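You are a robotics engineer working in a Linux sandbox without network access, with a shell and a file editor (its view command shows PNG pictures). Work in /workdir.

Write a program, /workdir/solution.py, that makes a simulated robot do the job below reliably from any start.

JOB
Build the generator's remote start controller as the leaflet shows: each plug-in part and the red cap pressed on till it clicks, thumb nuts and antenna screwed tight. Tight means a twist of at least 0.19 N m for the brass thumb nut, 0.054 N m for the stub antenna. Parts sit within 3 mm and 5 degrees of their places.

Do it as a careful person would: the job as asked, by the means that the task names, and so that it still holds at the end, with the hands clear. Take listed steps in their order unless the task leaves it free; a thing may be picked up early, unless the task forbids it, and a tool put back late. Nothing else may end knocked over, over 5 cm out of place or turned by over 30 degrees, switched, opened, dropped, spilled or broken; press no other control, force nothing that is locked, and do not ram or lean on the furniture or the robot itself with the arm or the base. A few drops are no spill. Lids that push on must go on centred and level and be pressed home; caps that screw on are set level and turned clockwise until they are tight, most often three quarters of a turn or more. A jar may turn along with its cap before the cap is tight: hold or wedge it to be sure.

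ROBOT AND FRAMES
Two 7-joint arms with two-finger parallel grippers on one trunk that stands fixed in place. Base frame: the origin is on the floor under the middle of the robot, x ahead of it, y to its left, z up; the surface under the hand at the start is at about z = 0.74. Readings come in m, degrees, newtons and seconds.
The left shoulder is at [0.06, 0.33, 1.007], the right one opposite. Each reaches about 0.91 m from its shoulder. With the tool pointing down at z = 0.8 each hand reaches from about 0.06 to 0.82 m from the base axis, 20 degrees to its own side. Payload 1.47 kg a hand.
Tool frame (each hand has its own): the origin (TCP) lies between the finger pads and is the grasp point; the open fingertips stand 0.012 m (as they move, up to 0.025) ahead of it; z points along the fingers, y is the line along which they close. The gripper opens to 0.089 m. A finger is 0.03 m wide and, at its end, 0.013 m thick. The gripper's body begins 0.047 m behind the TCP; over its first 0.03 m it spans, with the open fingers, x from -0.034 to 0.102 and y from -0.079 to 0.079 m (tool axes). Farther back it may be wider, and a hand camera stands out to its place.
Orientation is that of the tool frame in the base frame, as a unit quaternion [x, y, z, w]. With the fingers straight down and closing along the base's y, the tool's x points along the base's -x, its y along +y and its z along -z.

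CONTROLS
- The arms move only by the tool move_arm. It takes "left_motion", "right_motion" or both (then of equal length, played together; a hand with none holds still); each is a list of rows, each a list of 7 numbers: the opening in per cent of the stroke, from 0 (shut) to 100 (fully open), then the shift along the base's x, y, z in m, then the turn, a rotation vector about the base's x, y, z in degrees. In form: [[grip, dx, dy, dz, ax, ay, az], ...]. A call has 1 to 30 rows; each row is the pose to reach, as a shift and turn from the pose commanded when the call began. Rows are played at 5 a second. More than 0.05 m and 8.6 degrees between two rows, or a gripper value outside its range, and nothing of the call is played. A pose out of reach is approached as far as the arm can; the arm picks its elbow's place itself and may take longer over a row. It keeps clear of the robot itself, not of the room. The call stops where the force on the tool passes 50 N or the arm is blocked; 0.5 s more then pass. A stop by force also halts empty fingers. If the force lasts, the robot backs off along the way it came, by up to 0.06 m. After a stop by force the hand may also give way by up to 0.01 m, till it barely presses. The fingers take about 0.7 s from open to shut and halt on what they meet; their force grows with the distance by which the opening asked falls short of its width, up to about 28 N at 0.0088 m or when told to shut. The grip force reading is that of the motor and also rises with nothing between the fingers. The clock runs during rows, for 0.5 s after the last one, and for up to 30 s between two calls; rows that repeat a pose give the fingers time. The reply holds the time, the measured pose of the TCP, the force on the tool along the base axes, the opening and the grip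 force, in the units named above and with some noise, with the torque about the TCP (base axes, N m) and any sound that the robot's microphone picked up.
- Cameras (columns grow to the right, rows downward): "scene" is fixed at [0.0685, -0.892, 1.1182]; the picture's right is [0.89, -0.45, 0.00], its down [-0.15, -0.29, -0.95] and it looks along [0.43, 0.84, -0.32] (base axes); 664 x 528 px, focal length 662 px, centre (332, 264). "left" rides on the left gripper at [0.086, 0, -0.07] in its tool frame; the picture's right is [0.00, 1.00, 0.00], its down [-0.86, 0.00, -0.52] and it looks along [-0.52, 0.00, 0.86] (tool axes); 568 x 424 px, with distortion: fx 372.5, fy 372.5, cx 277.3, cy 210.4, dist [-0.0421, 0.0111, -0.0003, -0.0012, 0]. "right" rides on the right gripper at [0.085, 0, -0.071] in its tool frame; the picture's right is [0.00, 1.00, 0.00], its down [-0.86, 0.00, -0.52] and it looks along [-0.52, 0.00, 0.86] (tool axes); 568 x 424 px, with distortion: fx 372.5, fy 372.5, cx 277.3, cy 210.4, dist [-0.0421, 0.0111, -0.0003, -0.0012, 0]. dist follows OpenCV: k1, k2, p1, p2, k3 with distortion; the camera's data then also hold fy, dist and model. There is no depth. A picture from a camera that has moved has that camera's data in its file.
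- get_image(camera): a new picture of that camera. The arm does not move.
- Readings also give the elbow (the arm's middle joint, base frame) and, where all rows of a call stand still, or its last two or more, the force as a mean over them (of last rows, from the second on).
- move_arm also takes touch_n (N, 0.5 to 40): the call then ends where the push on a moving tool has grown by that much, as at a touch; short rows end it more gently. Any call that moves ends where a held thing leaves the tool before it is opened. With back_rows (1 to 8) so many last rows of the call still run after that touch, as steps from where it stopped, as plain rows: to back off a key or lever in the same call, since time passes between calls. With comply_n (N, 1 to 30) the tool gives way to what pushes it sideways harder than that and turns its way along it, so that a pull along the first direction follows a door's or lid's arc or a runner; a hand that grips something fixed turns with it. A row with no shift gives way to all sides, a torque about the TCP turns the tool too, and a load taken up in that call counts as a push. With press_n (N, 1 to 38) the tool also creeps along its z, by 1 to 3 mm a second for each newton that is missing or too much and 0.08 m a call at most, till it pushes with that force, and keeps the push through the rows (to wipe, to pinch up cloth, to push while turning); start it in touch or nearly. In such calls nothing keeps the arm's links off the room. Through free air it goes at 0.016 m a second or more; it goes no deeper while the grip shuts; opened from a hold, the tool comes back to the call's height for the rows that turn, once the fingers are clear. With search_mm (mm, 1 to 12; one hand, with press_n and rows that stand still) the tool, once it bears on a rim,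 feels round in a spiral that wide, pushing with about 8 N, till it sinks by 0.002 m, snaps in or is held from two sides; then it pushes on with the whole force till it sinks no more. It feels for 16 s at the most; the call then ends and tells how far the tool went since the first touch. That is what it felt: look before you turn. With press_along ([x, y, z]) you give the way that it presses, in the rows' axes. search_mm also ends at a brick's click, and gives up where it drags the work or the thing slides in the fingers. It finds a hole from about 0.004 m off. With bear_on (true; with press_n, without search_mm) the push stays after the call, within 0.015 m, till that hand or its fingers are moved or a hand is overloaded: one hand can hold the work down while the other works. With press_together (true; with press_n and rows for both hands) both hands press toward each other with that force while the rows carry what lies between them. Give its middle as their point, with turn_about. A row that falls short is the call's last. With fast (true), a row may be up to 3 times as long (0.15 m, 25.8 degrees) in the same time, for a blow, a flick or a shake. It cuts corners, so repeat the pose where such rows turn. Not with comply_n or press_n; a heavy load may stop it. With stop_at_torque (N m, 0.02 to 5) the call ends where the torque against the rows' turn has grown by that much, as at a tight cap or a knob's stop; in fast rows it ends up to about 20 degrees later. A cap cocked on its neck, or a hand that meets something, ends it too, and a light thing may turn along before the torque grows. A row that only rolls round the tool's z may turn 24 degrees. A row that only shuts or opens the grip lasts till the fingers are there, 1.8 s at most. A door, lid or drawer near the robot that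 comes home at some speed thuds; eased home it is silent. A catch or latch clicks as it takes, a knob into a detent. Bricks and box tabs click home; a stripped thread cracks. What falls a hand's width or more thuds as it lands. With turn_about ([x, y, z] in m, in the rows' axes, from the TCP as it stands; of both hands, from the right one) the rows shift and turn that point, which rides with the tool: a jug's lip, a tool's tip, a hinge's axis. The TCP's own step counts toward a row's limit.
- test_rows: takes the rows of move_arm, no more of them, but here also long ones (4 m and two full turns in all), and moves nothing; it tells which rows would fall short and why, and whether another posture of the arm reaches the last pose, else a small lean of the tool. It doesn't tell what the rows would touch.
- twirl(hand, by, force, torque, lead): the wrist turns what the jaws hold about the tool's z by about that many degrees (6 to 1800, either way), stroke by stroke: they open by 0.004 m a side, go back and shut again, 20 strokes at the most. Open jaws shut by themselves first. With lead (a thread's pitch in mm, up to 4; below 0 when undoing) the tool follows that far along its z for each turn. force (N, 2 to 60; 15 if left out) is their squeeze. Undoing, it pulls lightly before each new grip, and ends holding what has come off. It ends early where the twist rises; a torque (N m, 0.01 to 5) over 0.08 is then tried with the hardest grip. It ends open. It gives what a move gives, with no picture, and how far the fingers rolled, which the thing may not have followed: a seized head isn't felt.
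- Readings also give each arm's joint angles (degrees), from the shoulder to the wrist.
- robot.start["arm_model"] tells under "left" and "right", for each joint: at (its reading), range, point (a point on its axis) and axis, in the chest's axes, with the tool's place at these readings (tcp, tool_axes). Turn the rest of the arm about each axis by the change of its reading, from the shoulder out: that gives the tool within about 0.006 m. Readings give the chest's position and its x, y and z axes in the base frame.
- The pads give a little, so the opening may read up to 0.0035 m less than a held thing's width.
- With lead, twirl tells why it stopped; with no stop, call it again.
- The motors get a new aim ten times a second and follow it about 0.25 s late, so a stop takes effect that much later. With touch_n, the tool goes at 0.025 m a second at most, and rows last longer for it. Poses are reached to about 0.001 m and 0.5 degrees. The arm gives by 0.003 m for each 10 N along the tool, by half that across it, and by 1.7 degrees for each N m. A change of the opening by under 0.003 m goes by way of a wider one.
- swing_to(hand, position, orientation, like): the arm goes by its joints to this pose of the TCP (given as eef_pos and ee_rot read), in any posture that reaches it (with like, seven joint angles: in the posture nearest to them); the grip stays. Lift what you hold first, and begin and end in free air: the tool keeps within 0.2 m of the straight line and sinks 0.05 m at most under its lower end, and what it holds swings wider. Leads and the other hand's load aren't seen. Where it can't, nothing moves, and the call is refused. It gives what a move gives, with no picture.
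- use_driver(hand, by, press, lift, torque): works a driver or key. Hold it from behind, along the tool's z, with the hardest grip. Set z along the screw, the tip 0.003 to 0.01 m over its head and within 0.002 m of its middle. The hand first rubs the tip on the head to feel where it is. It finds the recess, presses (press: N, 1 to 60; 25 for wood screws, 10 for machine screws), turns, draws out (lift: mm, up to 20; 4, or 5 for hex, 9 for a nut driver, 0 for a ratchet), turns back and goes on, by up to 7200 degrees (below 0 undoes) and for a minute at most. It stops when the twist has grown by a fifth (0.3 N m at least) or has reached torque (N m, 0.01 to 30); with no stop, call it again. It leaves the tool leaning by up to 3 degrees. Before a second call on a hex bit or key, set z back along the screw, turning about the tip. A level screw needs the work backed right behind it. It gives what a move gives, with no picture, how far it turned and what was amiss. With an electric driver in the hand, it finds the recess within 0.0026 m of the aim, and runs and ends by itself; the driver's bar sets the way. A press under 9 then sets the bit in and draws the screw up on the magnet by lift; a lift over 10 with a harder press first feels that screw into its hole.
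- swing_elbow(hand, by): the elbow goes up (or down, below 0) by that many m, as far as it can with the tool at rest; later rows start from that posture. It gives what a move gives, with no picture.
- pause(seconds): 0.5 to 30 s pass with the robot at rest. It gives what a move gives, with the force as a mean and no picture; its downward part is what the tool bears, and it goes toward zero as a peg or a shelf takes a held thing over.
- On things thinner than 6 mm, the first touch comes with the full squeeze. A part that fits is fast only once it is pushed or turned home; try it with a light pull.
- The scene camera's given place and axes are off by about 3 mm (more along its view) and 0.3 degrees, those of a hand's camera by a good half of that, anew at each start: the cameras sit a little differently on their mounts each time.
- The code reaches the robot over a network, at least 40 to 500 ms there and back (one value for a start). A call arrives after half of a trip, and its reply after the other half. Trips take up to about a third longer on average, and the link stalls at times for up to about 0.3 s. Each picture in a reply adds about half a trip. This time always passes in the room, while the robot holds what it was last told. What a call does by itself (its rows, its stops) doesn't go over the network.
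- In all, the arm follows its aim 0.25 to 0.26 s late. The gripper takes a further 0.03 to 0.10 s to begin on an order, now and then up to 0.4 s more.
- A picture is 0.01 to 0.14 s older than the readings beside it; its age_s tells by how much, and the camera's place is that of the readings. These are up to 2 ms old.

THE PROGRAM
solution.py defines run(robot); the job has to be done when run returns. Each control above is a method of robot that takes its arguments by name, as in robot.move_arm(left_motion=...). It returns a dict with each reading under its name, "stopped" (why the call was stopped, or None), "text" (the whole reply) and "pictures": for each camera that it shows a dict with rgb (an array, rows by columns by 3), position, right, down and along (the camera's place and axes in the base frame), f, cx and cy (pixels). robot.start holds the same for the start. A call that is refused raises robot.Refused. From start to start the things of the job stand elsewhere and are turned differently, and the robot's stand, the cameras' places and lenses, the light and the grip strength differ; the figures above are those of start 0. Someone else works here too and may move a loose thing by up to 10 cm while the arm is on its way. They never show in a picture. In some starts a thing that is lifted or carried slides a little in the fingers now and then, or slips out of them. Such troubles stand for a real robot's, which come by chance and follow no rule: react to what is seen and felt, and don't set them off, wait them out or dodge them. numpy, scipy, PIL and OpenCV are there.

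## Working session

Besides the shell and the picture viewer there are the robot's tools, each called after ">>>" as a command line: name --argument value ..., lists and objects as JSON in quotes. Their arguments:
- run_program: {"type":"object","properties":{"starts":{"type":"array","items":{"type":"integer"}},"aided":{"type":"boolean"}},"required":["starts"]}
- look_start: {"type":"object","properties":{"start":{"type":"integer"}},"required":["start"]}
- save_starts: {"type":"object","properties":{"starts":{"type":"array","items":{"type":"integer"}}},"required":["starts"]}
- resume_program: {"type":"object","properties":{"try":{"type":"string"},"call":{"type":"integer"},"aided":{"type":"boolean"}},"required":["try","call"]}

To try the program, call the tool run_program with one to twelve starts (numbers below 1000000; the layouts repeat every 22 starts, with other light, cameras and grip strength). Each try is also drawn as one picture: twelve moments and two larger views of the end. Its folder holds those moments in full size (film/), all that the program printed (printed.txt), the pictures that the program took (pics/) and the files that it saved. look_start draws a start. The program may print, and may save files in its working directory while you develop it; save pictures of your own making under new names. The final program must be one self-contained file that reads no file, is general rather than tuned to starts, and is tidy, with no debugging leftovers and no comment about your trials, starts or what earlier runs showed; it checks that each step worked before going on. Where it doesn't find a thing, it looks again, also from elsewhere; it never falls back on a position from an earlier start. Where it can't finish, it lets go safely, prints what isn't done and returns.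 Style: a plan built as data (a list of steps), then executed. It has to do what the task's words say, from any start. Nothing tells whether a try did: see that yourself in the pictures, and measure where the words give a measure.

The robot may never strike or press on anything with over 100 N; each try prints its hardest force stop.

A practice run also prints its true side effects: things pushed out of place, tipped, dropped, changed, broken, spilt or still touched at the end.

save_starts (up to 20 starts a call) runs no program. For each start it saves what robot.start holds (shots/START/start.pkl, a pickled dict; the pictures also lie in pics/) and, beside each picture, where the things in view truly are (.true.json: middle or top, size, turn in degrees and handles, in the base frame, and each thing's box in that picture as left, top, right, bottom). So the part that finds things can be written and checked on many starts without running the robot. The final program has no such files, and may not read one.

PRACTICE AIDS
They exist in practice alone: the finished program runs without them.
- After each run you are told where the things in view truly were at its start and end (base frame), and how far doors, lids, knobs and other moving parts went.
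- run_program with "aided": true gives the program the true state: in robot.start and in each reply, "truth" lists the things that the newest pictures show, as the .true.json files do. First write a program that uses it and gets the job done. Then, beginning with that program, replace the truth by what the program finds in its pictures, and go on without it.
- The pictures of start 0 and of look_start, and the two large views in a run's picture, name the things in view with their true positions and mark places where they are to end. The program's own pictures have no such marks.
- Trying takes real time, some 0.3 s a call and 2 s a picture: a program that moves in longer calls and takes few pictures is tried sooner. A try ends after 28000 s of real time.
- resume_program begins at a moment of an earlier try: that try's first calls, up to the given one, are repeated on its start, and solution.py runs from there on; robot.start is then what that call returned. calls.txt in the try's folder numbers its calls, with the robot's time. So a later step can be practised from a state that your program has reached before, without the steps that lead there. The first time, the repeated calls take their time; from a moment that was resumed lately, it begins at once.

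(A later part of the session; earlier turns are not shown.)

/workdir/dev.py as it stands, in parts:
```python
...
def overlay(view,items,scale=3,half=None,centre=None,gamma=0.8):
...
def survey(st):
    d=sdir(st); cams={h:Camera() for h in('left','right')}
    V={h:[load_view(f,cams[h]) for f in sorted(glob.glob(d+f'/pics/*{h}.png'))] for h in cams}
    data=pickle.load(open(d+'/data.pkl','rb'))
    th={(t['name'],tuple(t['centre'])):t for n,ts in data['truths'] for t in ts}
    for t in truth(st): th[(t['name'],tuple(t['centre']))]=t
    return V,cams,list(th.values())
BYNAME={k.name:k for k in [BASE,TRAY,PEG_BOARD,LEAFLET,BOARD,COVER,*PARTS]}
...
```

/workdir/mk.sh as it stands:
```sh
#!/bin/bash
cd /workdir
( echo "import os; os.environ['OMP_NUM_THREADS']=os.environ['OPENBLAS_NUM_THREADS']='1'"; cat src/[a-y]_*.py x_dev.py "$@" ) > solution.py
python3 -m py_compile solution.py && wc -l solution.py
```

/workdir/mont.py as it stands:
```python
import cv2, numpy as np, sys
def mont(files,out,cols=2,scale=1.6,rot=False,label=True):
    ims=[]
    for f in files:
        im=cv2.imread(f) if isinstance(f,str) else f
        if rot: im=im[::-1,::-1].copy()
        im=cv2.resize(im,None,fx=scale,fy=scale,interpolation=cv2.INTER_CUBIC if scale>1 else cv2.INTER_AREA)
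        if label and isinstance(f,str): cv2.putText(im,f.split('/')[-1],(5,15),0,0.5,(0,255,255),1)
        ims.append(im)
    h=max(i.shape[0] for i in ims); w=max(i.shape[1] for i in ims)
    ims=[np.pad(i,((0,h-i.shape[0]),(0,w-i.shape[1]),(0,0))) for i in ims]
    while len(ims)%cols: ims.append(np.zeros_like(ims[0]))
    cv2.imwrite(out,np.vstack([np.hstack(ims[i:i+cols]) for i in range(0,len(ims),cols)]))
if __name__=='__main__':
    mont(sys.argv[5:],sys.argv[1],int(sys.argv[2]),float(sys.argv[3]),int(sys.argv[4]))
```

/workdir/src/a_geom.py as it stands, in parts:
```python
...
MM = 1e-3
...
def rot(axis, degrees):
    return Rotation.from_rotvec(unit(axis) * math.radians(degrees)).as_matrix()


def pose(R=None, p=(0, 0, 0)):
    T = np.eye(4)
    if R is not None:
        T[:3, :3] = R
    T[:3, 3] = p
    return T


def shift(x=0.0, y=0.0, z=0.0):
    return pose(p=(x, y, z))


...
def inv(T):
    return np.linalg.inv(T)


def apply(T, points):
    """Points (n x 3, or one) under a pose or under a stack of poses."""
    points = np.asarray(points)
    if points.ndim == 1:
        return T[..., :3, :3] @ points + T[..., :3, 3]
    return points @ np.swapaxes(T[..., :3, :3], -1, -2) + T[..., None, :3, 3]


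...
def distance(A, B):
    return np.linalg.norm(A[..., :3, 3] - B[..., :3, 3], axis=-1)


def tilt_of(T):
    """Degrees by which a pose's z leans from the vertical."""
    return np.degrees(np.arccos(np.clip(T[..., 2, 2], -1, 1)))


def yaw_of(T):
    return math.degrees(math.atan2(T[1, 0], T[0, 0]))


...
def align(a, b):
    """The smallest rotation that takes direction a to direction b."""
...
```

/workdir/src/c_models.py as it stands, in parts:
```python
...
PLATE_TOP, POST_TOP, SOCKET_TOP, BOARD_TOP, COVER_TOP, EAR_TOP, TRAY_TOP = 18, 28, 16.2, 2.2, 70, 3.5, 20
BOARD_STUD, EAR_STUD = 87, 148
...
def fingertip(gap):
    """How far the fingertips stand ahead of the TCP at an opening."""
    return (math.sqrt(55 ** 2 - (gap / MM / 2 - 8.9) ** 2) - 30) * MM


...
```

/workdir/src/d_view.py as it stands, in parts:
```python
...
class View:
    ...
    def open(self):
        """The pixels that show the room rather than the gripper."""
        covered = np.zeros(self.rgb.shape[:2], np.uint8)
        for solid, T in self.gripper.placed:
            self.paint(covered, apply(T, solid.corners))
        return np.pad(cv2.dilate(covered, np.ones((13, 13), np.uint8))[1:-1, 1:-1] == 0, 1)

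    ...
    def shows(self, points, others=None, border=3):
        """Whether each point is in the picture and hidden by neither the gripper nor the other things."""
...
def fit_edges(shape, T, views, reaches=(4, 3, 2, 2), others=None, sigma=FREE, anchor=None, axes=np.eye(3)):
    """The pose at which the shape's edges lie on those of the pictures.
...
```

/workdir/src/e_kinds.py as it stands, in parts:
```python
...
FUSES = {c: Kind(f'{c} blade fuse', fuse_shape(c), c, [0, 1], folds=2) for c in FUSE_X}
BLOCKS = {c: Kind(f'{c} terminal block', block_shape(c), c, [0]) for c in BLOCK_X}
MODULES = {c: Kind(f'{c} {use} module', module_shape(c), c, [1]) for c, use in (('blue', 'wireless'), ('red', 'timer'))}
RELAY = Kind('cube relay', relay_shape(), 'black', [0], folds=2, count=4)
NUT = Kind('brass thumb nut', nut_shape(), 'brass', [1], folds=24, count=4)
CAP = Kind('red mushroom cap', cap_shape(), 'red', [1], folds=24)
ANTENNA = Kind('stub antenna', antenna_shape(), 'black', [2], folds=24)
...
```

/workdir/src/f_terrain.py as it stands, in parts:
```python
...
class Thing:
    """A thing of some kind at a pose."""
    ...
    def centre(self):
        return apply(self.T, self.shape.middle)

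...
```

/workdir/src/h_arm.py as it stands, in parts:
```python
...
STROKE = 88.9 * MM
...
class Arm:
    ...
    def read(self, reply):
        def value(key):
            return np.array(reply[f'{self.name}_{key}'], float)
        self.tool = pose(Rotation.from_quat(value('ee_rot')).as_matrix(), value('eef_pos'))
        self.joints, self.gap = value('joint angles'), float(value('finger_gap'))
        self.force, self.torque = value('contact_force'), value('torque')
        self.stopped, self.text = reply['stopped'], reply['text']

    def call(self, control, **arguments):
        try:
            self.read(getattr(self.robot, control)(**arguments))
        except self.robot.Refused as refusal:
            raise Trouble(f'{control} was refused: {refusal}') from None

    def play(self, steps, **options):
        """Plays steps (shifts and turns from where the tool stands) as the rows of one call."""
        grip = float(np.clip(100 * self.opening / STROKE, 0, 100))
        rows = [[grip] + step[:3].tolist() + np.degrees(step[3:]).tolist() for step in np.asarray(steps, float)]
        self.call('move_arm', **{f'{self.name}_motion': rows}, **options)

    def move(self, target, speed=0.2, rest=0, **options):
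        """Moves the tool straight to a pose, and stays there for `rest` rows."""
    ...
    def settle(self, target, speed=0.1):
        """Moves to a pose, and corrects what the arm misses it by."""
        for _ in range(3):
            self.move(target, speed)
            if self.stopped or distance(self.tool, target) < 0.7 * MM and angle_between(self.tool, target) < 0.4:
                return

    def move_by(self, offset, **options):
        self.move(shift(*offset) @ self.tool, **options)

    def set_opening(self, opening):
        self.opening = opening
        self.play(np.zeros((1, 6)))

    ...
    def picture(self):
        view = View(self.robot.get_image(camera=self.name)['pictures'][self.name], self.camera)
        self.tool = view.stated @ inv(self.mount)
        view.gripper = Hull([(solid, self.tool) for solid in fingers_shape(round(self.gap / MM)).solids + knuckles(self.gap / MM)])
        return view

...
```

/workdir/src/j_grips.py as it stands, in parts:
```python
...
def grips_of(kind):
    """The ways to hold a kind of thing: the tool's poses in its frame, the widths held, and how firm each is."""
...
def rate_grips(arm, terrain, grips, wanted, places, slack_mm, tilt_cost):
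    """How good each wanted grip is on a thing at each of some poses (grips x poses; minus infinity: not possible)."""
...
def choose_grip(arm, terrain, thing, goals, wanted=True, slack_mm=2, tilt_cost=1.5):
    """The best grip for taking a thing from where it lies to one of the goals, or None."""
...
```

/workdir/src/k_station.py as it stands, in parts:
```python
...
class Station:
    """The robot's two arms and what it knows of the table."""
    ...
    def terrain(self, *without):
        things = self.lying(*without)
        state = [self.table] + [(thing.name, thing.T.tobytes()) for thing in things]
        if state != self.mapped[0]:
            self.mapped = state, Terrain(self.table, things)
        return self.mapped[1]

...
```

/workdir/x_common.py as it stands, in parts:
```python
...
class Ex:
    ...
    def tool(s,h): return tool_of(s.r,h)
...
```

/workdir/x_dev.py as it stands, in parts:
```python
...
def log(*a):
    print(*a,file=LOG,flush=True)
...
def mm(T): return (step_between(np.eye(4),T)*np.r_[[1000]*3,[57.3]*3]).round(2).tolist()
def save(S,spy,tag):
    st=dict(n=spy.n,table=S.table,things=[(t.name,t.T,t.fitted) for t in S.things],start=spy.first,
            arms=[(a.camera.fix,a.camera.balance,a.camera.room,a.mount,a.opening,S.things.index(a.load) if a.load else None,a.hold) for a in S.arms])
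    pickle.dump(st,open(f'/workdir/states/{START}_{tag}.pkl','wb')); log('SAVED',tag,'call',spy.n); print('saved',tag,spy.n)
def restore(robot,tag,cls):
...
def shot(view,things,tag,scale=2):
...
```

View /workdir/v/a.jpg

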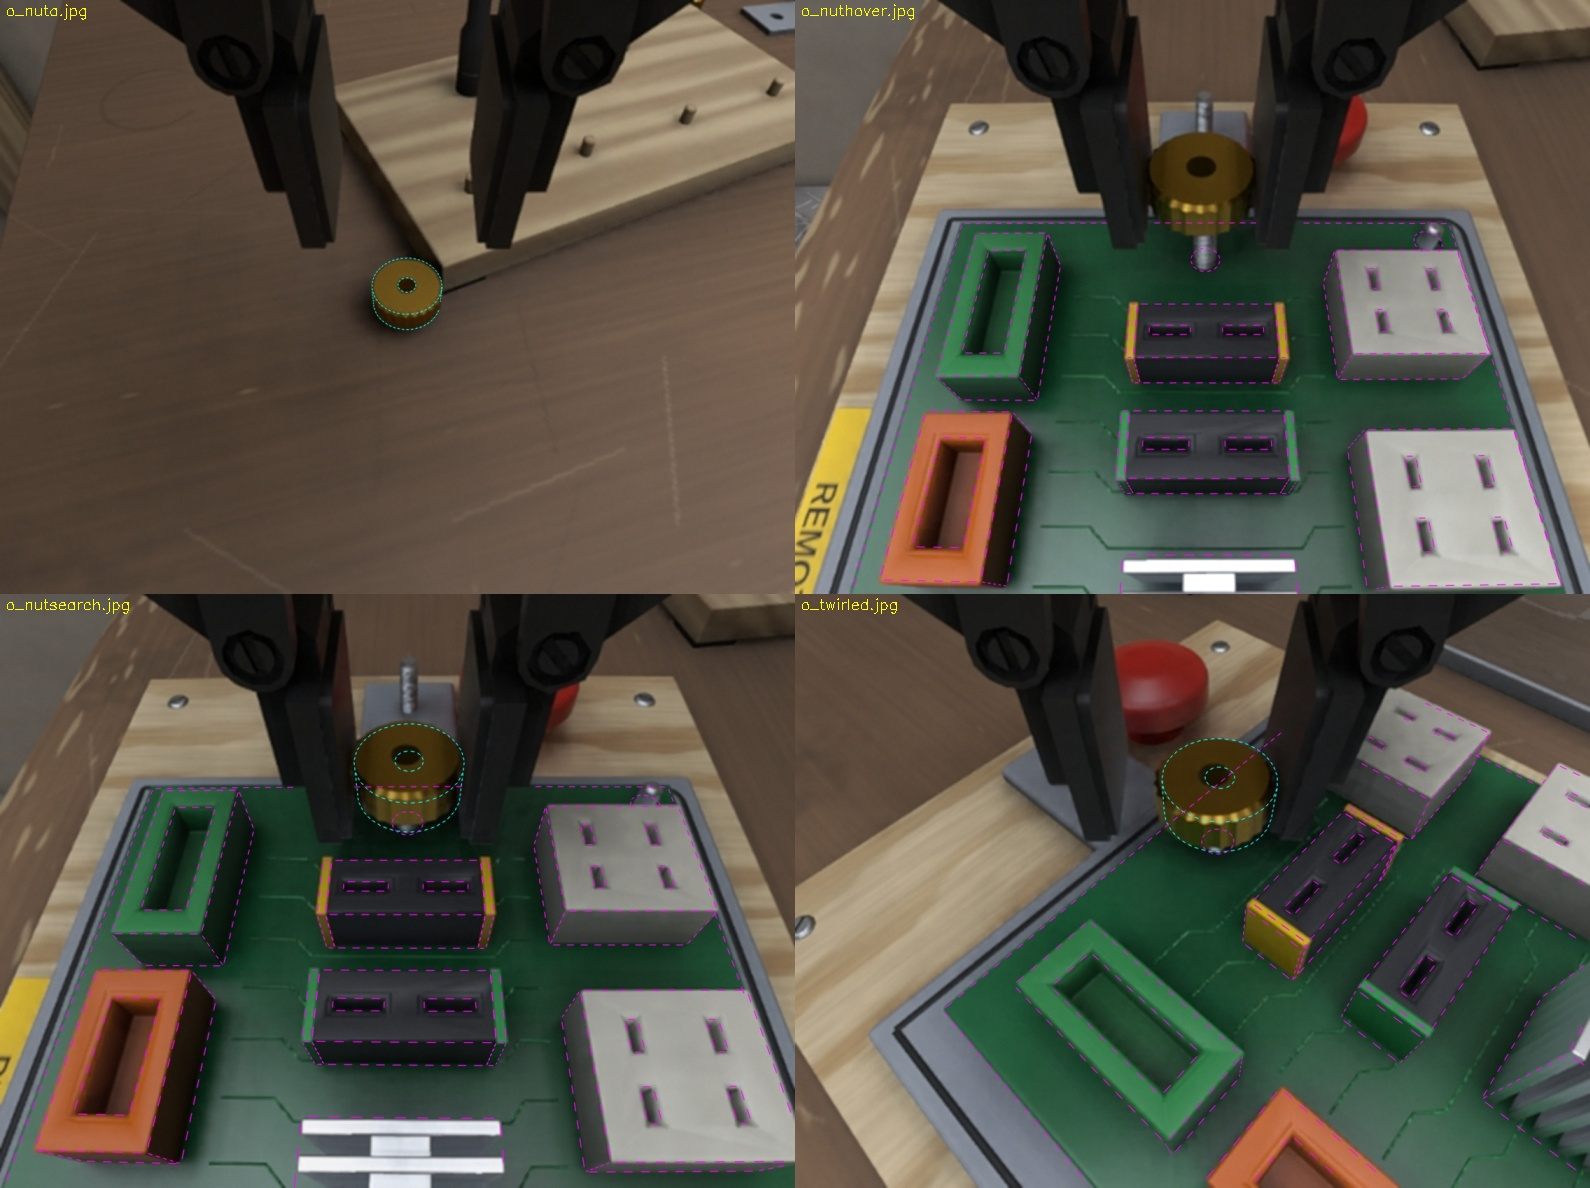

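```bash
cd /workdir && cat > x_t4.py <<'E'
def run(robot):
    spy,S=restore(robot,'nut',Hands)
    base,board=S.things[:2]; a=S.left; nut=a.load
    goal=base.T@shift(-BOARD_STUD*MM,0,(POST_TOP+BOARD_TOP)*MM)
    nut.T=a.tool@a.hold; a.load=None
    top=board.T[2,3]+SOCKET_TOP*MM
    R=a.tool[:3,:3].copy(); R=align(R[:,2],-Z)@R
    def over(tipz): return pose(R,np.r_[goal[:2,3],tipz+fingertip(0.025)])
    def measure(tag):
        a.set_opening(0.04); a.settle(over(top+0.008)); v=a.picture()
        T=pose(None,np.r_[goal[:2,3],nut.T[2,3]])
        nut.T=fit_edges(nut.shape,T,[v],(8,6,4,3,2,2),None,[1e-4,1e-3,5e-3,1e-6,1e-6,1e-6] ,axes=R); log('NUT',tag,mm(inv(goal)@nut.T)); shot(v,[nut,board],tag)
    measure('0')
    for k,by in enumerate((360,360,360,360)):
        if nut.T[2,3]+0.014<top+0.003: break
        a.settle(over(top+0.0015)); z=a.tool[2,3]
        a.call('twirl',hand=a.name,by=by,force=15,torque=0.25,lead=0.3); log(a.joints,yaw_of(a.tool),yaw_of(pose(R)))
        a.move_by(0.006*Z)
        measure(str(k+1))
    a.play(np.zeros((1,6)))
    save(S,spy,'nut2')
E
./mk.sh x_t4.py
```

```text
1518 solution.py
```

>>> resume_program --try "014_start3" --call 69 --aided true

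```text
start 3: the program ran to its end; ended at 277 s after 42 calls; force stops 0; side effects: none; picture: runs/015_start3/film.png
truly, at the start (base frame, m): circuit board middle [0.511, 0.363, 0.755], turned -88.0 degrees; clear cover middle [0.777, 0.017, 0.785], turned -92.0 degrees; cube relay middle [0.457, -0.127, 0.772], turned -153.0 degrees; cube relay middle [0.419, -0.451, 0.76], turned 60.0 degrees; cube relay middle [0.55, -0.467, 0.76], turned 74.0 degrees; cube relay middle [0.666, -0.076, 0.751], turned 53.0 degrees; yellow blade fuse middle [0.701, -0.242, 0.744], turned 6.0 degrees; green blade fuse middle [0.651, -0.027, 0.753], turned -180.0 degrees; red blade fuse middle [0.428, -0.368, 0.744], turned -121.0 degrees; blue blade fuse middle [0.798, -0.32, 0.744], turned 150.0 degrees; green terminal block middle [0.595, -0.198, 0.753], turned 113.0 degrees; orange terminal block middle [0.699, -0.152, 0.751], turned -45.0 degrees; blue wireless module middle [0.683, -0.487, 0.75], turned -104.0 degrees; red timer module middle [0.7, -0.377, 0.752], turned 66.0 degrees; stub antenna middle [0.731, 0.386, 0.8], turned -80.0 degrees; red mushroom cap middle [0.58, 0.146, 0.764], turned 18.0 degrees
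truly, at the end (base frame, m): circuit board middle [0.544, -0.001, 0.783], turned -90.0 degrees; clear cover middle [0.777, 0.017, 0.785], turned -92.0 degrees; cube relay middle [0.457, -0.127, 0.772], turned -153.0 degrees; cube relay middle [0.419, -0.451, 0.76], turned 60.0 degrees; cube relay middle [0.55, -0.467, 0.76], turned 74.0 degrees; cube relay middle [0.666, -0.076, 0.751], turned 53.0 degrees; yellow blade fuse middle [0.701, -0.242, 0.744], turned 6.0 degrees; red blade fuse middle [0.428, -0.368, 0.744], turned -121.0 degrees; blue blade fuse middle [0.798, -0.32, 0.744], turned 150.0 degrees; green terminal block middle [0.595, -0.198, 0.753], turned 113.0 degrees; orange terminal block middle [0.699, -0.152, 0.751], turned -45.0 degrees; blue wireless module middle [0.683, -0.487, 0.75], turned -104.0 degrees; red timer module middle [0.7, -0.377, 0.752], turned 66.0 degrees; stub antenna middle [0.731, 0.386, 0.8], turned -80.0 degrees; red mushroom cap middle [0.58, 0.146, 0.764], turned 18.0 degrees; brass thumb nut middle [0.803, 0.221, 0.747], turned 164.0 degrees
saved nut2 111
```

```bash
cd /workdir && cut -c1-330 runs/015_start3/log.txt | grep "twirl\|NUT\|^\["; cd runs/015_start3; python3 ../../mont.py /workdir/v/a.jpg 2 0.6 0 o_0.jpg o_4.jpg
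```

```text
NUT 0 [-0.05, 0.28, 7.21, -0.0, -0.0, 89.92]
77 twirl l 158.0 {'by': 360, 'force': 15, 'torque': 0.25, 'lead': 0.3} p [544.5, 87.5, 809.6] F [0.0, 0.2, -0.2] T [0.01, 0.0, -0.02] g 38.4 0.0 fingers rolled: 360.0 strokes: 6
[  6.5  26.8  21.7 110.9 -14.   44.4  -9.3] -45.434311752347924 -89.35168126523092
NUT 1 [-0.07, 0.28, 5.95, -0.0, -0.0, 89.92]
85 twirl l 193.0 {'by': 360, 'force': 15, 'torque': 0.25, 'lead': 0.3} p [544.9, 86.3, 809.5] F [1.2, 0.1, -0.4] T [0.03, -0.03, 0.01] g 37.4 0.1 fingers rolled: 360.0 strokes: 4
[  2.8  27.6  26.1 111.  -17.5  44.5 -50.8] -89.5126358793517 -89.35168126523092
NUT 2 [-0.04, 0.55, 5.15, -0.0, -0.0, 89.92]
95 twirl l 230.6 {'by': 360, 'force': 15, 'torque': 0.25, 'lead': 0.3} p [544.6, 87.6, 809.8] F [-0.8, -0.9, -0.1] T [0.0, 0.01, -0.02] g 37.9 0.0 fingers rolled: 360.0 strokes: 4
[  4.5  27.   24.  111.3 -16.3  44.1 -51.3] -89.18743659060779 -89.35168126523092
NUT 3 [-0.07, 0.49, 4.17, -0.0, -0.0, 89.92]
104 twirl l 270.4 {'by': 360, 'force': 15, 'torque': 0.25, 'lead': 0.3} p [544.6, 87.0, 809.5] F [0.5, -0.2, 0.7] T [0.04, 0.01, 0.0] g 37.3 0.0 fingers rolled: 360.0 strokes: 4
[  4.   27.4  24.6 110.9 -15.9  44.5 -58.3] -95.67704798709192 -89.35168126523092
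NUT 4 [-0.03, 0.17, 3.1, -0.0, -0.0, 89.92]
```

View /workdir/v/a.jpg

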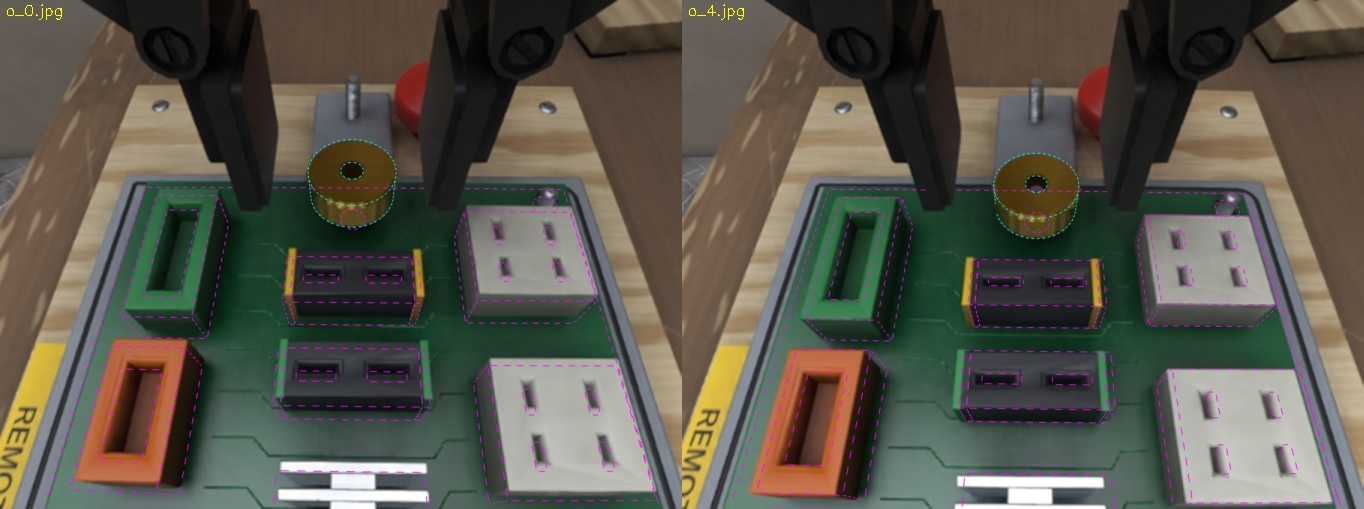

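```bash
cd /workdir && cat > x_t4.py <<'E'
def run(robot):
    spy,S=restore(robot,'nut2',Hands)
    base,board=S.things[:2]; a=S.left; nut=max([t for t in S.things if t.kind is NUT],key=lambda t:t.centre[2])
    goal=base.T@shift(-BOARD_STUD*MM,0,(POST_TOP+BOARD_TOP)*MM)
    top=board.T[2,3]+SOCKET_TOP*MM
    R=a.tool[:3,:3].copy(); R=align(R[:,2],-Z)@R
    def over(tipz,yaw=0): return pose(rot(Z,yaw)@R,np.r_[goal[:2,3],tipz+fingertip(0.025)])
    def measure(tag):
        a.settle(over(goal[2,3]+0.007)); v=a.picture()
        T=pose(None,np.r_[goal[:2,3],nut.T[2,3]])
        nut.T=fit_edges(nut.shape,T,[v],(8,6,4,3,2,2),None,[1e-4,1e-3,5e-3,1e-6,1e-6,1e-6] ,axes=R); log('NUT',tag,mm(inv(goal)@nut.T)); shot(v,[nut,board],tag)
    a.set_opening(0.030)
    measure('0')
    A=17
    def g(w): return 100*w*MM/STROKE
    def row(w,yaw): return [g(w),0,0,0,0,0,yaw]
    for k in range(16):
        a.move(over(goal[2,3]+0.007,A))
        cycle=[row(21,0),row(21,-A),row(21,-2*A),row(21,-2*A),row(30,-2*A),row(30,-A),row(30,0)]
        a.call('move_arm',left_motion=(cycle*4),stop_at_torque=0.1); log(yaw_of(a.tool)-yaw_of(pose(R)))
        if a.stopped: break
        if k%3==2: measure(str(k+1))
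    a.set_opening(0.030); measure('snug')
    for k in range(2):
        a.move(over(goal[2,3]+0.007,A)); a.call('twirl',hand='left',by=30,force=15,torque=0.24); log(yaw_of(a.tool)-yaw_of(pose(R)))
        a.set_opening(0.030)
    measure('tight')
    a.move(over(goal[2,3]+0.007,5)); a.set_opening(0)
    for k in range(4):
        a.play([[0,0,0,0,0,-0.01*j] for j in range(1,6)],stop_at_torque=0.3); log(yaw_of(a.tool)-yaw_of(pose(R)))
        if a.stopped: break
    a.set_opening(0.030); a.move_by(0.04*Z)
    save(S,spy,'nut3')
E
./mk.sh x_t4.py
```

```text
1530 solution.py
```

>>> resume_program --try "015_start3" --call 111 --aided true

```text
start 3: the program ran to its end; ended at 303 s after 29 calls; force stops 1, the hardest at 50 N; side effects: none; picture: runs/016_start3/film.png
truly, at the start (base frame, m): circuit board middle [0.511, 0.363, 0.755], turned -88.0 degrees; clear cover middle [0.777, 0.017, 0.785], turned -92.0 degrees; cube relay middle [0.457, -0.127, 0.772], turned -153.0 degrees; cube relay middle [0.419, -0.451, 0.76], turned 60.0 degrees; cube relay middle [0.55, -0.467, 0.76], turned 74.0 degrees; cube relay middle [0.666, -0.076, 0.751], turned 53.0 degrees; yellow blade fuse middle [0.701, -0.242, 0.744], turned 6.0 degrees; green blade fuse middle [0.651, -0.027, 0.753], turned -180.0 degrees; red blade fuse middle [0.428, -0.368, 0.744], turned -121.0 degrees; blue blade fuse middle [0.798, -0.32, 0.744], turned 150.0 degrees; green terminal block middle [0.595, -0.198, 0.753], turned 113.0 degrees; orange terminal block middle [0.699, -0.152, 0.751], turned -45.0 degrees; blue wireless module middle [0.683, -0.487, 0.75], turned -104.0 degrees; red timer module middle [0.7, -0.377, 0.752], turned 66.0 degrees;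 stub antenna middle [0.731, 0.386, 0.8], turned -80.0 degrees; red mushroom cap middle [0.58, 0.146, 0.764], turned 18.0 degrees
truly, at the end (base frame, m): circuit board middle [0.546, 0.001, 0.783], turned -90.0 degrees; clear cover middle [0.777, 0.017, 0.785], turned -92.0 degrees; cube relay middle [0.457, -0.127, 0.772], turned -153.0 degrees; cube relay middle [0.419, -0.451, 0.76], turned 60.0 degrees; cube relay middle [0.55, -0.467, 0.76], turned 74.0 degrees; cube relay middle [0.666, -0.076, 0.751], turned 53.0 degrees; yellow blade fuse middle [0.701, -0.242, 0.744], turned 6.0 degrees; green blade fuse middle [0.651, -0.027, 0.753], turned -180.0 degrees; red blade fuse middle [0.428, -0.368, 0.744], turned -121.0 degrees; blue blade fuse middle [0.798, -0.32, 0.744], turned 150.0 degrees; green terminal block middle [0.595, -0.198, 0.753], turned 113.0 degrees; orange terminal block middle [0.699, -0.152, 0.751], turned -45.0 degrees; blue wireless module middle [0.683, -0.487, 0.75], turned -104.0 degrees; red timer module middle [0.7, -0.377, 0.752], turned 66.0 degrees; stub antenna middle [0.731, 0.386, 0.8], turned -80.0 degrees; red mushroom cap middle [0.58, 0.146, 0.764], turned 18.0 degrees
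saved nut3 140
```

```bash
cd /workdir && d=$(ls -d runs/*_start3 | tail -1); cut -c1-300 $d/log.txt | grep -v "'n': [12], \|pic l" | sed "s/'stop_at_torque'/sat/; s/'to': [^}]*//"; tail -4 $d/calls.txt | cut -c1-200
```

```text
NUT 0 [0.12, 0.19, 3.37, -0.0, -0.0, 89.92]
118 move_ l 266.1 {'n': 3, } p [546.6, 83.4, 805.2] F [7.1, -6.7, 31.7] T [-0.73, -0.46, -0.37] g 34.7 14.1
119 move_ l 267.5 {sat: 0.1, 'n': 28, } p [544.4, 86.6, 808.7] F [-6.2, 3.7, 6.3] T [-0.02, 0.05, 0.05] g 24.5 13.1 stopped in row 3 (left hand): the torque grew by the amount asked; the commanded pose is now the measured one
13.719272152156677
NUT snug [0.15, 0.24, 3.32, -0.0, -0.0, 89.92]
124 move_ l 272.9 {'n': 3, } p [546.1, 83.4, 807.9] F [-0.9, -1.5, 14.1] T [-0.32, -0.16, -0.07] g 31.4 3.2 stops so far: 1, the hardest at 50 N
125 twirl l 278.5 {'by': 30, 'force': 15, 'torque': 0.24} p [542.6, 84.2, 809.4] F [-0.1, -0.1, 0.5] T [0.0, 0.04, -0.01] g 38.3 0.0 stops so far: 1, the hardest at 50 N fingers rolled: 30.0 strokes: 1
-12.995004612381734
127 move_ l 281.1 {'n': 4, } p [545.3, 81.6, 807.4] F [-1.3, -5.1, 10.7] T [-0.28, -0.03, -0.02] g 30.8 2.1 stops so far: 1, the hardest at 50 N
128 twirl l 286.6 {'by': 30, 'force': 15, 'torque': 0.24} p [541.7, 83.3, 810.2] F [0.3, -1.5, -0.1] T [0.01, 0.03, -0.02] g 37.7 0.1 stops so far: 1, the hardest at 50 N fingers rolled: 30.0 strokes: 1
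-12.99176131537024
NUT tight [0.13, 0.22, 3.3, -0.0, -0.0, 89.92]
136 move_ l 296.2 {sat: 0.3, 'n': 5, } p [547.8, 84.9, 804.3] F [-4.4, -14.7, 37.8] T [-1.21, -0.17, 0.09] g 35.6 22.2 stops so far: 1, the hardest at 50 N
2.7125144857351273
137 move_ l 298.4 {sat: 0.3, 'n': 5, } p [545.5, 88.4, 805.1] F [-12.3, -9.8, 44.1] T [-1.22, -0.07, 0.0] g 24.4 27.7 stops so far: 1, the hardest at 50 N
-0.10340720242373891
138 move_ l 300.3 {sat: 0.3, 'n': 5, } p [545.5, 88.6, 806.9] F [-5.1, 1.8, 6.7] T [-0.5, -0.09, 0.03] g 24.4 27.6 stops so far: 1, the hardest at 50 N stopped in row 4 (left hand): the torque grew by the amount asked; the commanded pose is now th
-0.7769418130138632
SAVED nut3 call 140
137 298.4 s move_arm
138 300.3 s move_arm
139 301.8 s move_arm
140 302.9 s move_arm
```

```bash
cd /workdir && d=runs/016_start3; head -9 $d/log.txt | cut -c1-260; cd $d; python3 ../../mont.py /workdir/v/a.jpg 2 0.6 0 o_0.jpg o_snug.jpg
```

```text
113 move_ l 260.8 {'n': 1, 'to': [34, 0.0, 0.0, 0.0, 0.0, 0.0, 0.0]} p [544.4, 87.9, 815.1] F [-0.1, 0.3, 0.1] T [-0.02, 0.03, 0.01] g 30.0 0.1
114 move_ l 261.7 {'n': 1, 'to': [34, -0.3, 0.3, -15.1, 1.0, -0.3, -0.0]} p [546.8, 86.1, 807.7] F [-0.6, -0.3, 12.3] T [-0.28, -0.09, 0.0] g 31.0 2.3
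115 move_ l 262.5 {'n': 1, 'to': [34, -2.7, 2.1, -7.7, 0.5, 0.5, -0.0]} p [547.3, 86.0, 807.0] F [1.8, -1.5, 19.9] T [-0.45, -0.15, 0.03] g 32.5 5.6
116 move_ l 263.9 {'n': 1, 'to': [34, -3.2, 2.2, -7.0, 0.7, 0.9, -0.0]} p [547.6, 85.9, 806.3] F [4.1, -4.6, 26.9] T [-0.68, -0.22, 0.12] g 33.6 7.6
117 pic l
NUT 0 [0.12, 0.19, 3.37, -0.0, -0.0, 89.92]
118 move_ l 266.1 {'n': 3, 'to': [34, -3.8, 1.6, -6.6, 0.6, 0.6, 17.1]} p [546.6, 83.4, 805.2] F [7.1, -6.7, 31.7] T [-0.73, -0.46, -0.37] g 34.7 14.1
119 move_ l 267.5 {'stop_at_torque': 0.1, 'n': 28, 'to': [34, 0.0, 0.0, 0.0, 0.0, 0.0, 0.0]} p [544.4, 86.6, 808.7] F [-6.2, 3.7, 6.3] T [-0.02, 0.05, 0.05] g 24.5 13.1 stopped in row 3 (left hand): the torque grew by the amount asked; the commanded pose is no
13.719272152156677
```

View /workdir/v/a.jpg

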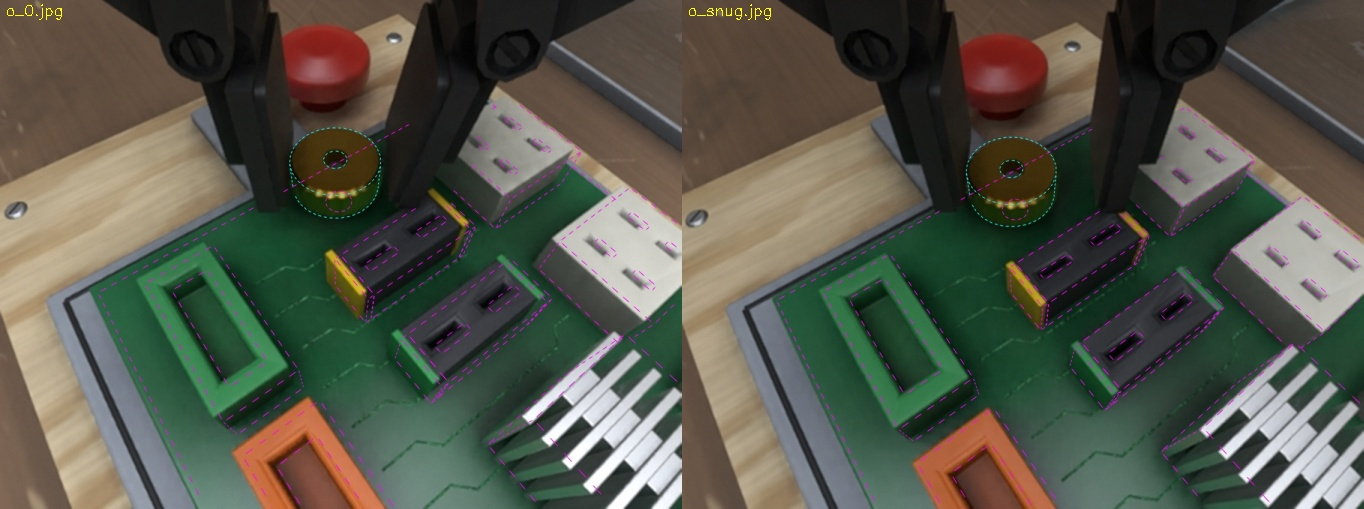

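```bash
cd /workdir && python3 - <<'E'
s=open('x_t4.py').read()
s=s.replace("R=a.tool[:3,:3].copy(); R=align(R[:,2],-Z)@R","R=base.T[:3,:3]@rot(X,180); a.move_by(0.01*Z); a.move(pose(R,a.tool[:3,3]))")
open('x_t4.py','w').write(s)
s=open('src/h_arm.py').read()
s=s.replace("if self.stopped or distance(self.tool, target) < 0.7 * MM and","if self.stopped or np.linalg.norm(self.force) > 6 or distance(self.tool, target) < 0.7 * MM and")
open('src/h_arm.py','w').write(s)
E
./mk.sh x_t4.py
```

```text
1530 solution.py
```

>>> resume_program --try "015_start3" --call 111

```text
start 3: the program ran to its end; ended at 370 s after 41 calls; force stops 0; side effects: none; picture: runs/017_start3/film.png
truly, at the start (base frame, m): circuit board middle [0.511, 0.363, 0.755], turned -88.0 degrees; clear cover middle [0.777, 0.017, 0.785], turned -92.0 degrees; cube relay middle [0.457, -0.127, 0.772], turned -153.0 degrees; cube relay middle [0.419, -0.451, 0.76], turned 60.0 degrees; cube relay middle [0.55, -0.467, 0.76], turned 74.0 degrees; cube relay middle [0.666, -0.076, 0.751], turned 53.0 degrees; yellow blade fuse middle [0.701, -0.242, 0.744], turned 6.0 degrees; green blade fuse middle [0.651, -0.027, 0.753], turned -180.0 degrees; red blade fuse middle [0.428, -0.368, 0.744], turned -121.0 degrees; blue blade fuse middle [0.798, -0.32, 0.744], turned 150.0 degrees; green terminal block middle [0.595, -0.198, 0.753], turned 113.0 degrees; orange terminal block middle [0.699, -0.152, 0.751], turned -45.0 degrees; blue wireless module middle [0.683, -0.487, 0.75], turned -104.0 degrees; red timer module middle [0.7, -0.377, 0.752], turned 66.0 degrees; stub antenna middle [0.731, 0.386, 0.8], turned -80.0 degrees; red mushroom cap middle [0.58, 0.146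, 0.764], turned 18.0 degrees
truly, at the end (base frame, m): circuit board middle [0.544, 0.0, 0.783], turned -90.0 degrees; clear cover middle [0.777, 0.017, 0.785], turned -92.0 degrees; cube relay middle [0.457, -0.127, 0.772], turned -153.0 degrees; cube relay middle [0.419, -0.451, 0.76], turned 60.0 degrees; cube relay middle [0.55, -0.467, 0.76], turned 74.0 degrees; cube relay middle [0.666, -0.076, 0.751], turned 53.0 degrees; yellow blade fuse middle [0.701, -0.242, 0.744], turned 6.0 degrees; green blade fuse middle [0.651, -0.027, 0.753], turned -180.0 degrees; red blade fuse middle [0.428, -0.368, 0.744], turned -121.0 degrees; blue blade fuse middle [0.798, -0.32, 0.744], turned 150.0 degrees; green terminal block middle [0.595, -0.198, 0.753], turned 113.0 degrees; orange terminal block middle [0.699, -0.152, 0.751], turned -45.0 degrees; blue wireless module middle [0.683, -0.487, 0.75], turned -104.0 degrees; red timer module middle [0.7, -0.377, 0.752], turned 66.0 degrees; stub antenna middle [0.731, 0.386, 0.8], turned -80.0 degrees; red mushroom cap middle [0.58, 0.146, 0.764], turned 18.0 degrees
saved nut3 152
```

```bash
cd /workdir && d=$(ls -d runs/*_start3 | tail -1); cut -c1-300 $d/log.txt | grep -v "'n': [12], \|pic l" | sed "s/'stop_at_torque'/sat/; s/'to': [^}]*//"
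```

```text
114 move_ l 261.6 {'n': 5, } p [543.5, 88.1, 825.1] F [0.3, -0.4, 0.0] T [-0.01, -0.01, -0.02] g 40.0 0.1
NUT 0 [-0.05, 0.04, 3.13, -0.0, -0.0, 89.92]
118 move_ l 265.6 {'n': 3, } p [544.5, 87.4, 800.3] F [0.1, -0.9, -0.3] T [0.01, 0.02, -0.02] g 30.1 0.1
119 move_ l 274.8 {sat: 0.1, 'n': 28, } p [543.9, 87.1, 799.5] F [0.4, -0.1, 0.7] T [-0.01, 0.01, 0.01] g 29.7 0.1
17.162673192265487
121 move_ l 284.7 {sat: 0.1, 'n': 28, } p [544.7, 87.8, 800.7] F [0.4, -0.5, 0.8] T [0.03, -0.01, -0.01] g 29.6 0.0
16.910174819423503
123 move_ l 296.1 {sat: 0.1, 'n': 28, } p [544.4, 89.0, 799.7] F [0.6, -1.2, 0.0] T [0.01, -0.03, -0.01] g 29.6 0.0
17.002320387307492
124 move_ l 297.6 {'n': 3, } p [544.4, 87.8, 800.2] F [-0.2, -0.4, -0.1] T [0.02, 0.02, 0.02] g 29.6 0.2
NUT 3 [-0.01, 0.13, 2.32, -0.0, -0.0, 89.92]
126 move_ l 299.1 {'n': 3, } p [543.4, 87.7, 799.8] F [0.0, 0.4, -0.4] T [-0.01, 0.03, -0.02] g 29.6 0.1
127 move_ l 308.4 {sat: 0.1, 'n': 28, } p [543.8, 87.8, 799.7] F [0.0, 0.1, -0.7] T [0.01, 0.01, 0.03] g 29.9 0.1
17.643029929388533
129 move_ l 318.4 {sat: 0.1, 'n': 28, } p [543.9, 87.6, 800.5] F [0.1, 0.6, -0.6] T [0.02, 0.01, -0.02] g 29.4 0.1
16.749986832319436
131 move_ l 323.3 {sat: 0.1, 'n': 28, } p [545.0, 88.6, 798.9] F [0.0, -0.5, 0.3] T [-0.05, 0.05, -0.03] g 24.2 13.1 stopped in row 10 (left hand): the torque grew by the amount asked; the commanded pose is now the measured one
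5.346220569986258
NUT snug [-0.01, 0.21, 1.56, -0.0, -0.0, 89.92]
135 move_ l 326.9 {'n': 3, } p [544.6, 86.9, 800.1] F [0.1, 0.6, 0.3] T [0.0, -0.02, 0.01] g 30.0 0.0
136 twirl l 339.5 {'by': 30, 'force': 15, 'torque': 0.24} p [544.9, 88.1, 800.1] F [-0.5, -0.2, -0.4] T [0.01, 0.01, 0.01] g 37.1 0.1 fingers rolled: 17.0 strokes: 2 stopped: the twist at the wrist rose to the torque asked for
-3.9716293724894456
138 move_ l 341.9 {'n': 3, } p [544.4, 88.4, 799.6] F [0.1, 0.1, -0.1] T [-0.03, -0.03, -0.02] g 29.8 0.0
139 twirl l 353.2 {'by': 30, 'force': 15, 'torque': 0.24} p [544.1, 89.6, 799.6] F [-0.2, -0.1, -0.3] T [-0.01, -0.03, 0.01] g 38.2 0.1 fingers rolled: 1.0 strokes: 2 stopped: the twist at the wrist rose to the torque asked for
13.151492216838818
NUT tight [-0.03, 0.08, 1.05, -0.0, -0.0, 89.92]
147 move_ l 361.7 {sat: 0.3, 'n': 5, } p [544.9, 87.9, 799.5] F [4.2, 0.1, 1.1] T [0.01, 0.04, 0.05] g 25.0 27.7
2.185622062121695
148 move_ l 363.4 {sat: 0.3, 'n': 5, } p [544.8, 88.1, 799.6] F [4.3, 0.6, -0.6] T [0.02, -0.11, 0.09] g 24.7 27.6
-0.7316017782869153
149 move_ l 365.0 {sat: 0.3, 'n': 5, } p [544.9, 88.5, 799.6] F [5.4, 0.8, -1.2] T [0.06, -0.09, 0.16] g 24.7 28.0
-3.3243144478067137
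150 move_ l 366.7 {sat: 0.3, 'n': 5, } p [545.1, 88.5, 799.6] F [3.3, 3.0, 2.5] T [0.04, 0.08, 0.09] g 24.6 27.8
-6.244584702674359
SAVED nut3 call 152
```

```bash
cd /workdir && cat > t7.py <<'E'
exec(open('dev.py').read())
for k in [FUSES['red'],*BLOCKS.values(),*MODULES.values(),RELAY,NUT,CAP,ANTENNA]:
    o=[]
    for r in k.rests:
        P=apply(r,k.shape.corners); c=apply(r,k.weight_point); low=P[P[:,2]<P[:,2].min()+0.3*MM][:,:2]
        try: e=ConvexHull(low).equations; m=-(e[:,:2]@c[:2]+e[:,2]).max()
        except Exception: m=0
        o.append(f'{tilt_of(r):.0f}{"xy"[int(abs(r[2,1])>abs(r[2,0]))]}:{m*1e3:.1f}/{(c[2]-P[:,2].min())*1e3:.0f}')
    print(k.name,len(grips_of(k).poses),o)
class R: pass
for st in range(22):
    r=R(); r.start=pickle.load(open(f'shots/{st}/start.pkl','rb')); S=Station(r)
    S.things=[Thing(BYNAME[n],T) for n,T in pickle.load(open('cal.pkl','rb'))[st]['things']+pickle.load(open('parts.pkl','rb'))[st]]
    base,board,cover=S.things[:3]; o=[]
    for t,goal in ((board,base.T@shift(z=0.028)),(cover,base.T@shift(z=0.018))):
        o.append(t.name[:5]+str(t.centre[:2].round(2))+''.join(a.name[0] if choose_grip(a,S.terrain(t),t,shift(z=0.03)@goal[None]) else '-' for a in S.arms))
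    for t in S.things[6:]:
        G=grips_of(t.kind)
        b=[(rate_grips(a,S.terrain(t),G,np.ones(len(G.poses),bool),t.T@t.kind.symmetries,1.5,0.5).max(1)+G.firmness).max() for a in S.arms]
        if max(b)<1: o.append(f'{t.name} {t.centre[:2].round(2)} tilt{tilt_of(t.T):.0f} {max(b):.1f}')
    print(st,*o,flush=True)
print(r.start['arm_model']['left']['range'])
E
time python3 t7.py
```

```text
red blade fuse 43460 ['0x:0.5/22', '87x:10.4/4', '90y:-7.8/15', '180x:4.5/11']
green terminal block 5436 ['0x:3.8/14', '75x:-2.5/16', '75x:-2.5/16', '90y:6.6/7', '90x:6.6/15', '90x:6.6/15', '90y:6.6/7', '180x:7.5/11']
orange terminal block 5360 ['0x:3.8/14', '90y:6.7/7', '90x:6.7/11', '90x:6.7/11', '90y:6.7/7', '180x:7.5/11']
blue wireless module 4500 ['0x:8.5/13', '39x:1.7/15', '39x:0.4/16', '64x:1.5/16', '64x:2.3/17', '70y:-1.3/12', '70y:-1.2/13', '90y:-2.4/13', '90y:-2.4/13', '166x:-1.8/8', '180x:3.8/8']
red timer module 4500 ['0x:8.6/12', '39x:1.2/15', '39x:0.7/16', '64x:1.9/16', '64x:2.2/17', '70y:-1.2/12', '70y:-1.1/13', '90y:-2.5/13', '90y:-2.5/13', '178y:-0.0/8']
cube relay 5778 ['0x:7.5/24', '90y:-12.8/14', '90x:-12.8/11', '180x:10.8/16']
brass thumb nut 1032 ['0x:6.9/8', '36y:-0.5/11', '90x:1.6/12', '180x:12.1/6']
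red mushroom cap 972 ['0x:9.9/14', '54y:1.7/17', '90y:2.4/19', '180x:8.9/10']
stub antenna 786 ['0x:6.9/33', '90x:-11.2/7', '180x:4.0/52']
0 circu[0.45 0.46]l- clear[0.72 0.06]-- blue blade fuse [ 0.47 -0.41] tilt87 0.8
1 circu[0.46 0.36]l- clear[0.72 0.04]--
2 circu[0.44 0.27]lr clear[ 0.72 -0.04]-- yellow blade fuse [ 0.52 -0.24] tilt87 -inf green terminal block [ 0.61 -0.11] tilt90 -inf
3 circu[0.51 0.36]l- clear[0.78 0.02]--
4 circu[0.47 0.32]l- clear[0.71 0.  ]--
5 circu[0.44 0.46]l- clear[0.71 0.1 ]l- yellow blade fuse [ 0.76 -0.16] tilt87 0.9
6 circu[0.52 0.25]l- clear[ 0.78 -0.09]-- green blade fuse [ 0.83 -0.31] tilt87 -inf
7 circu[0.51 0.32]l- clear[0.77 0.  ]-- yellow blade fuse [ 0.43 -0.4 ] tilt87 -inf cube relay [ 0.63 -0.2 ] tilt90 -inf brass thumb nut [0.67 0.05] tilt36 -inf
8 circu[0.46 0.31]l- clear[ 0.71 -0.04]--
9 circu[0.45 0.27]l- clear[ 0.73 -0.07]-- green blade fuse [ 0.46 -0.29] tilt87 0.3
10 circu[0.46 0.35]l- clear[0.72 0.03]--
11 circu[0.49 0.3 ]l- clear[ 0.76 -0.  ]--
12 circu[0.42 0.3 ]l- clear[ 0.68 -0.08]-r
13 circu[0.45 0.24]lr clear[ 0.73 -0.1 ]-- blue blade fuse [ 0.38 -0.45] tilt87 -inf green blade fuse [ 0.79 -0.35] tilt87 -inf
14 circu[0.51 0.32]l- clear[ 0.77 -0.06]-- blue blade fuse [ 0.43 -0.37] tilt87 -inf cube relay [ 0.55 -0.25] tilt90 -inf red blade fuse [ 0.62 -0.24] tilt87 -inf
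15 circu[0.52 0.29]l- clear[ 0.77 -0.08]-- yellow blade fuse [ 0.78 -0.39] tilt87 -inf
16 circu[0.48 0.44]l- clear[0.72 0.04]--
17 circu[0.31 0.28]lr clear[ 0.57 -0.  ]lr
18 circu[0.51 0.3 ]l- clear[ 0.77 -0.05]--
19 circu[0.51 0.36]l- clear[ 0.77 -0.  ]-- green blade fuse [ 0.42 -0.13] tilt87 0.5
20 circu[0.51 0.36]l- clear[0.77 0.  ]-- green blade fuse [ 0.47 -0.19] tilt87 -inf
21 circu[0.43 0.34]l- clear[0.69 0.  ]-- stub antenna [ 0.3  -0.33] tilt90 -inf
[[-175.0, 175.0], [-116.0, 118.0], [-175.0, 175.0], [-3.0, 181.0], [-175.0, 175.0], [-95.0, 178.0], [-175.0, 175.0]]
real	5m58.530s
user	4m50.679s
sys	1m7.412s
```

```bash
cd /workdir && cat > t8.py <<'E'
exec(open('dev.py').read())
P=pickle.load(open('parts.pkl','rb')); ims=[]
for st,n,xy in [(2,'yellow blade',(.52,-.24)),(2,'green term',(.61,-.11)),(7,'yellow blade',(.43,-.4)),(7,'cube',(.63,-.2)),(7,'brass',(.67,.05)),(13,'blue blade',(.38,-.45)),(14,'blue blade',(.43,-.37)),(14,'cube',(.55,-.25)),(14,'red blade',(.62,-.24)),(20,'green blade',(.47,-.19)),(9,'green blade',(.46,-.29)),(19,'green blade',(.42,-.13))]:
    V,cams,th=survey(st); C=pickle.load(open('cal.pkl','rb'))
    for h in cams: cams[h].fix=C[st][h][1]
    t=min([Thing(BYNAME[k],T) for k,T in P[st] if k.startswith(n)],key=lambda t:np.linalg.norm(t.centre[:2]-xy))
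    vs=sorted([v for h in V for v in V[h] if v.shows(t.centre[None],None,40)[0]],key=lambda v:np.linalg.norm(v.eye-t.centre))
    im=overlay(vs[0],[(t.shape,t.T)],3,60); cv2.putText(im,f'{st} {n}',(5,15),0,0.55,(0,255,255),1); ims.append(im)
mont(ims,'v/a.jpg',4,1)
E
python3 t8.py
```

```text
(no output)
```

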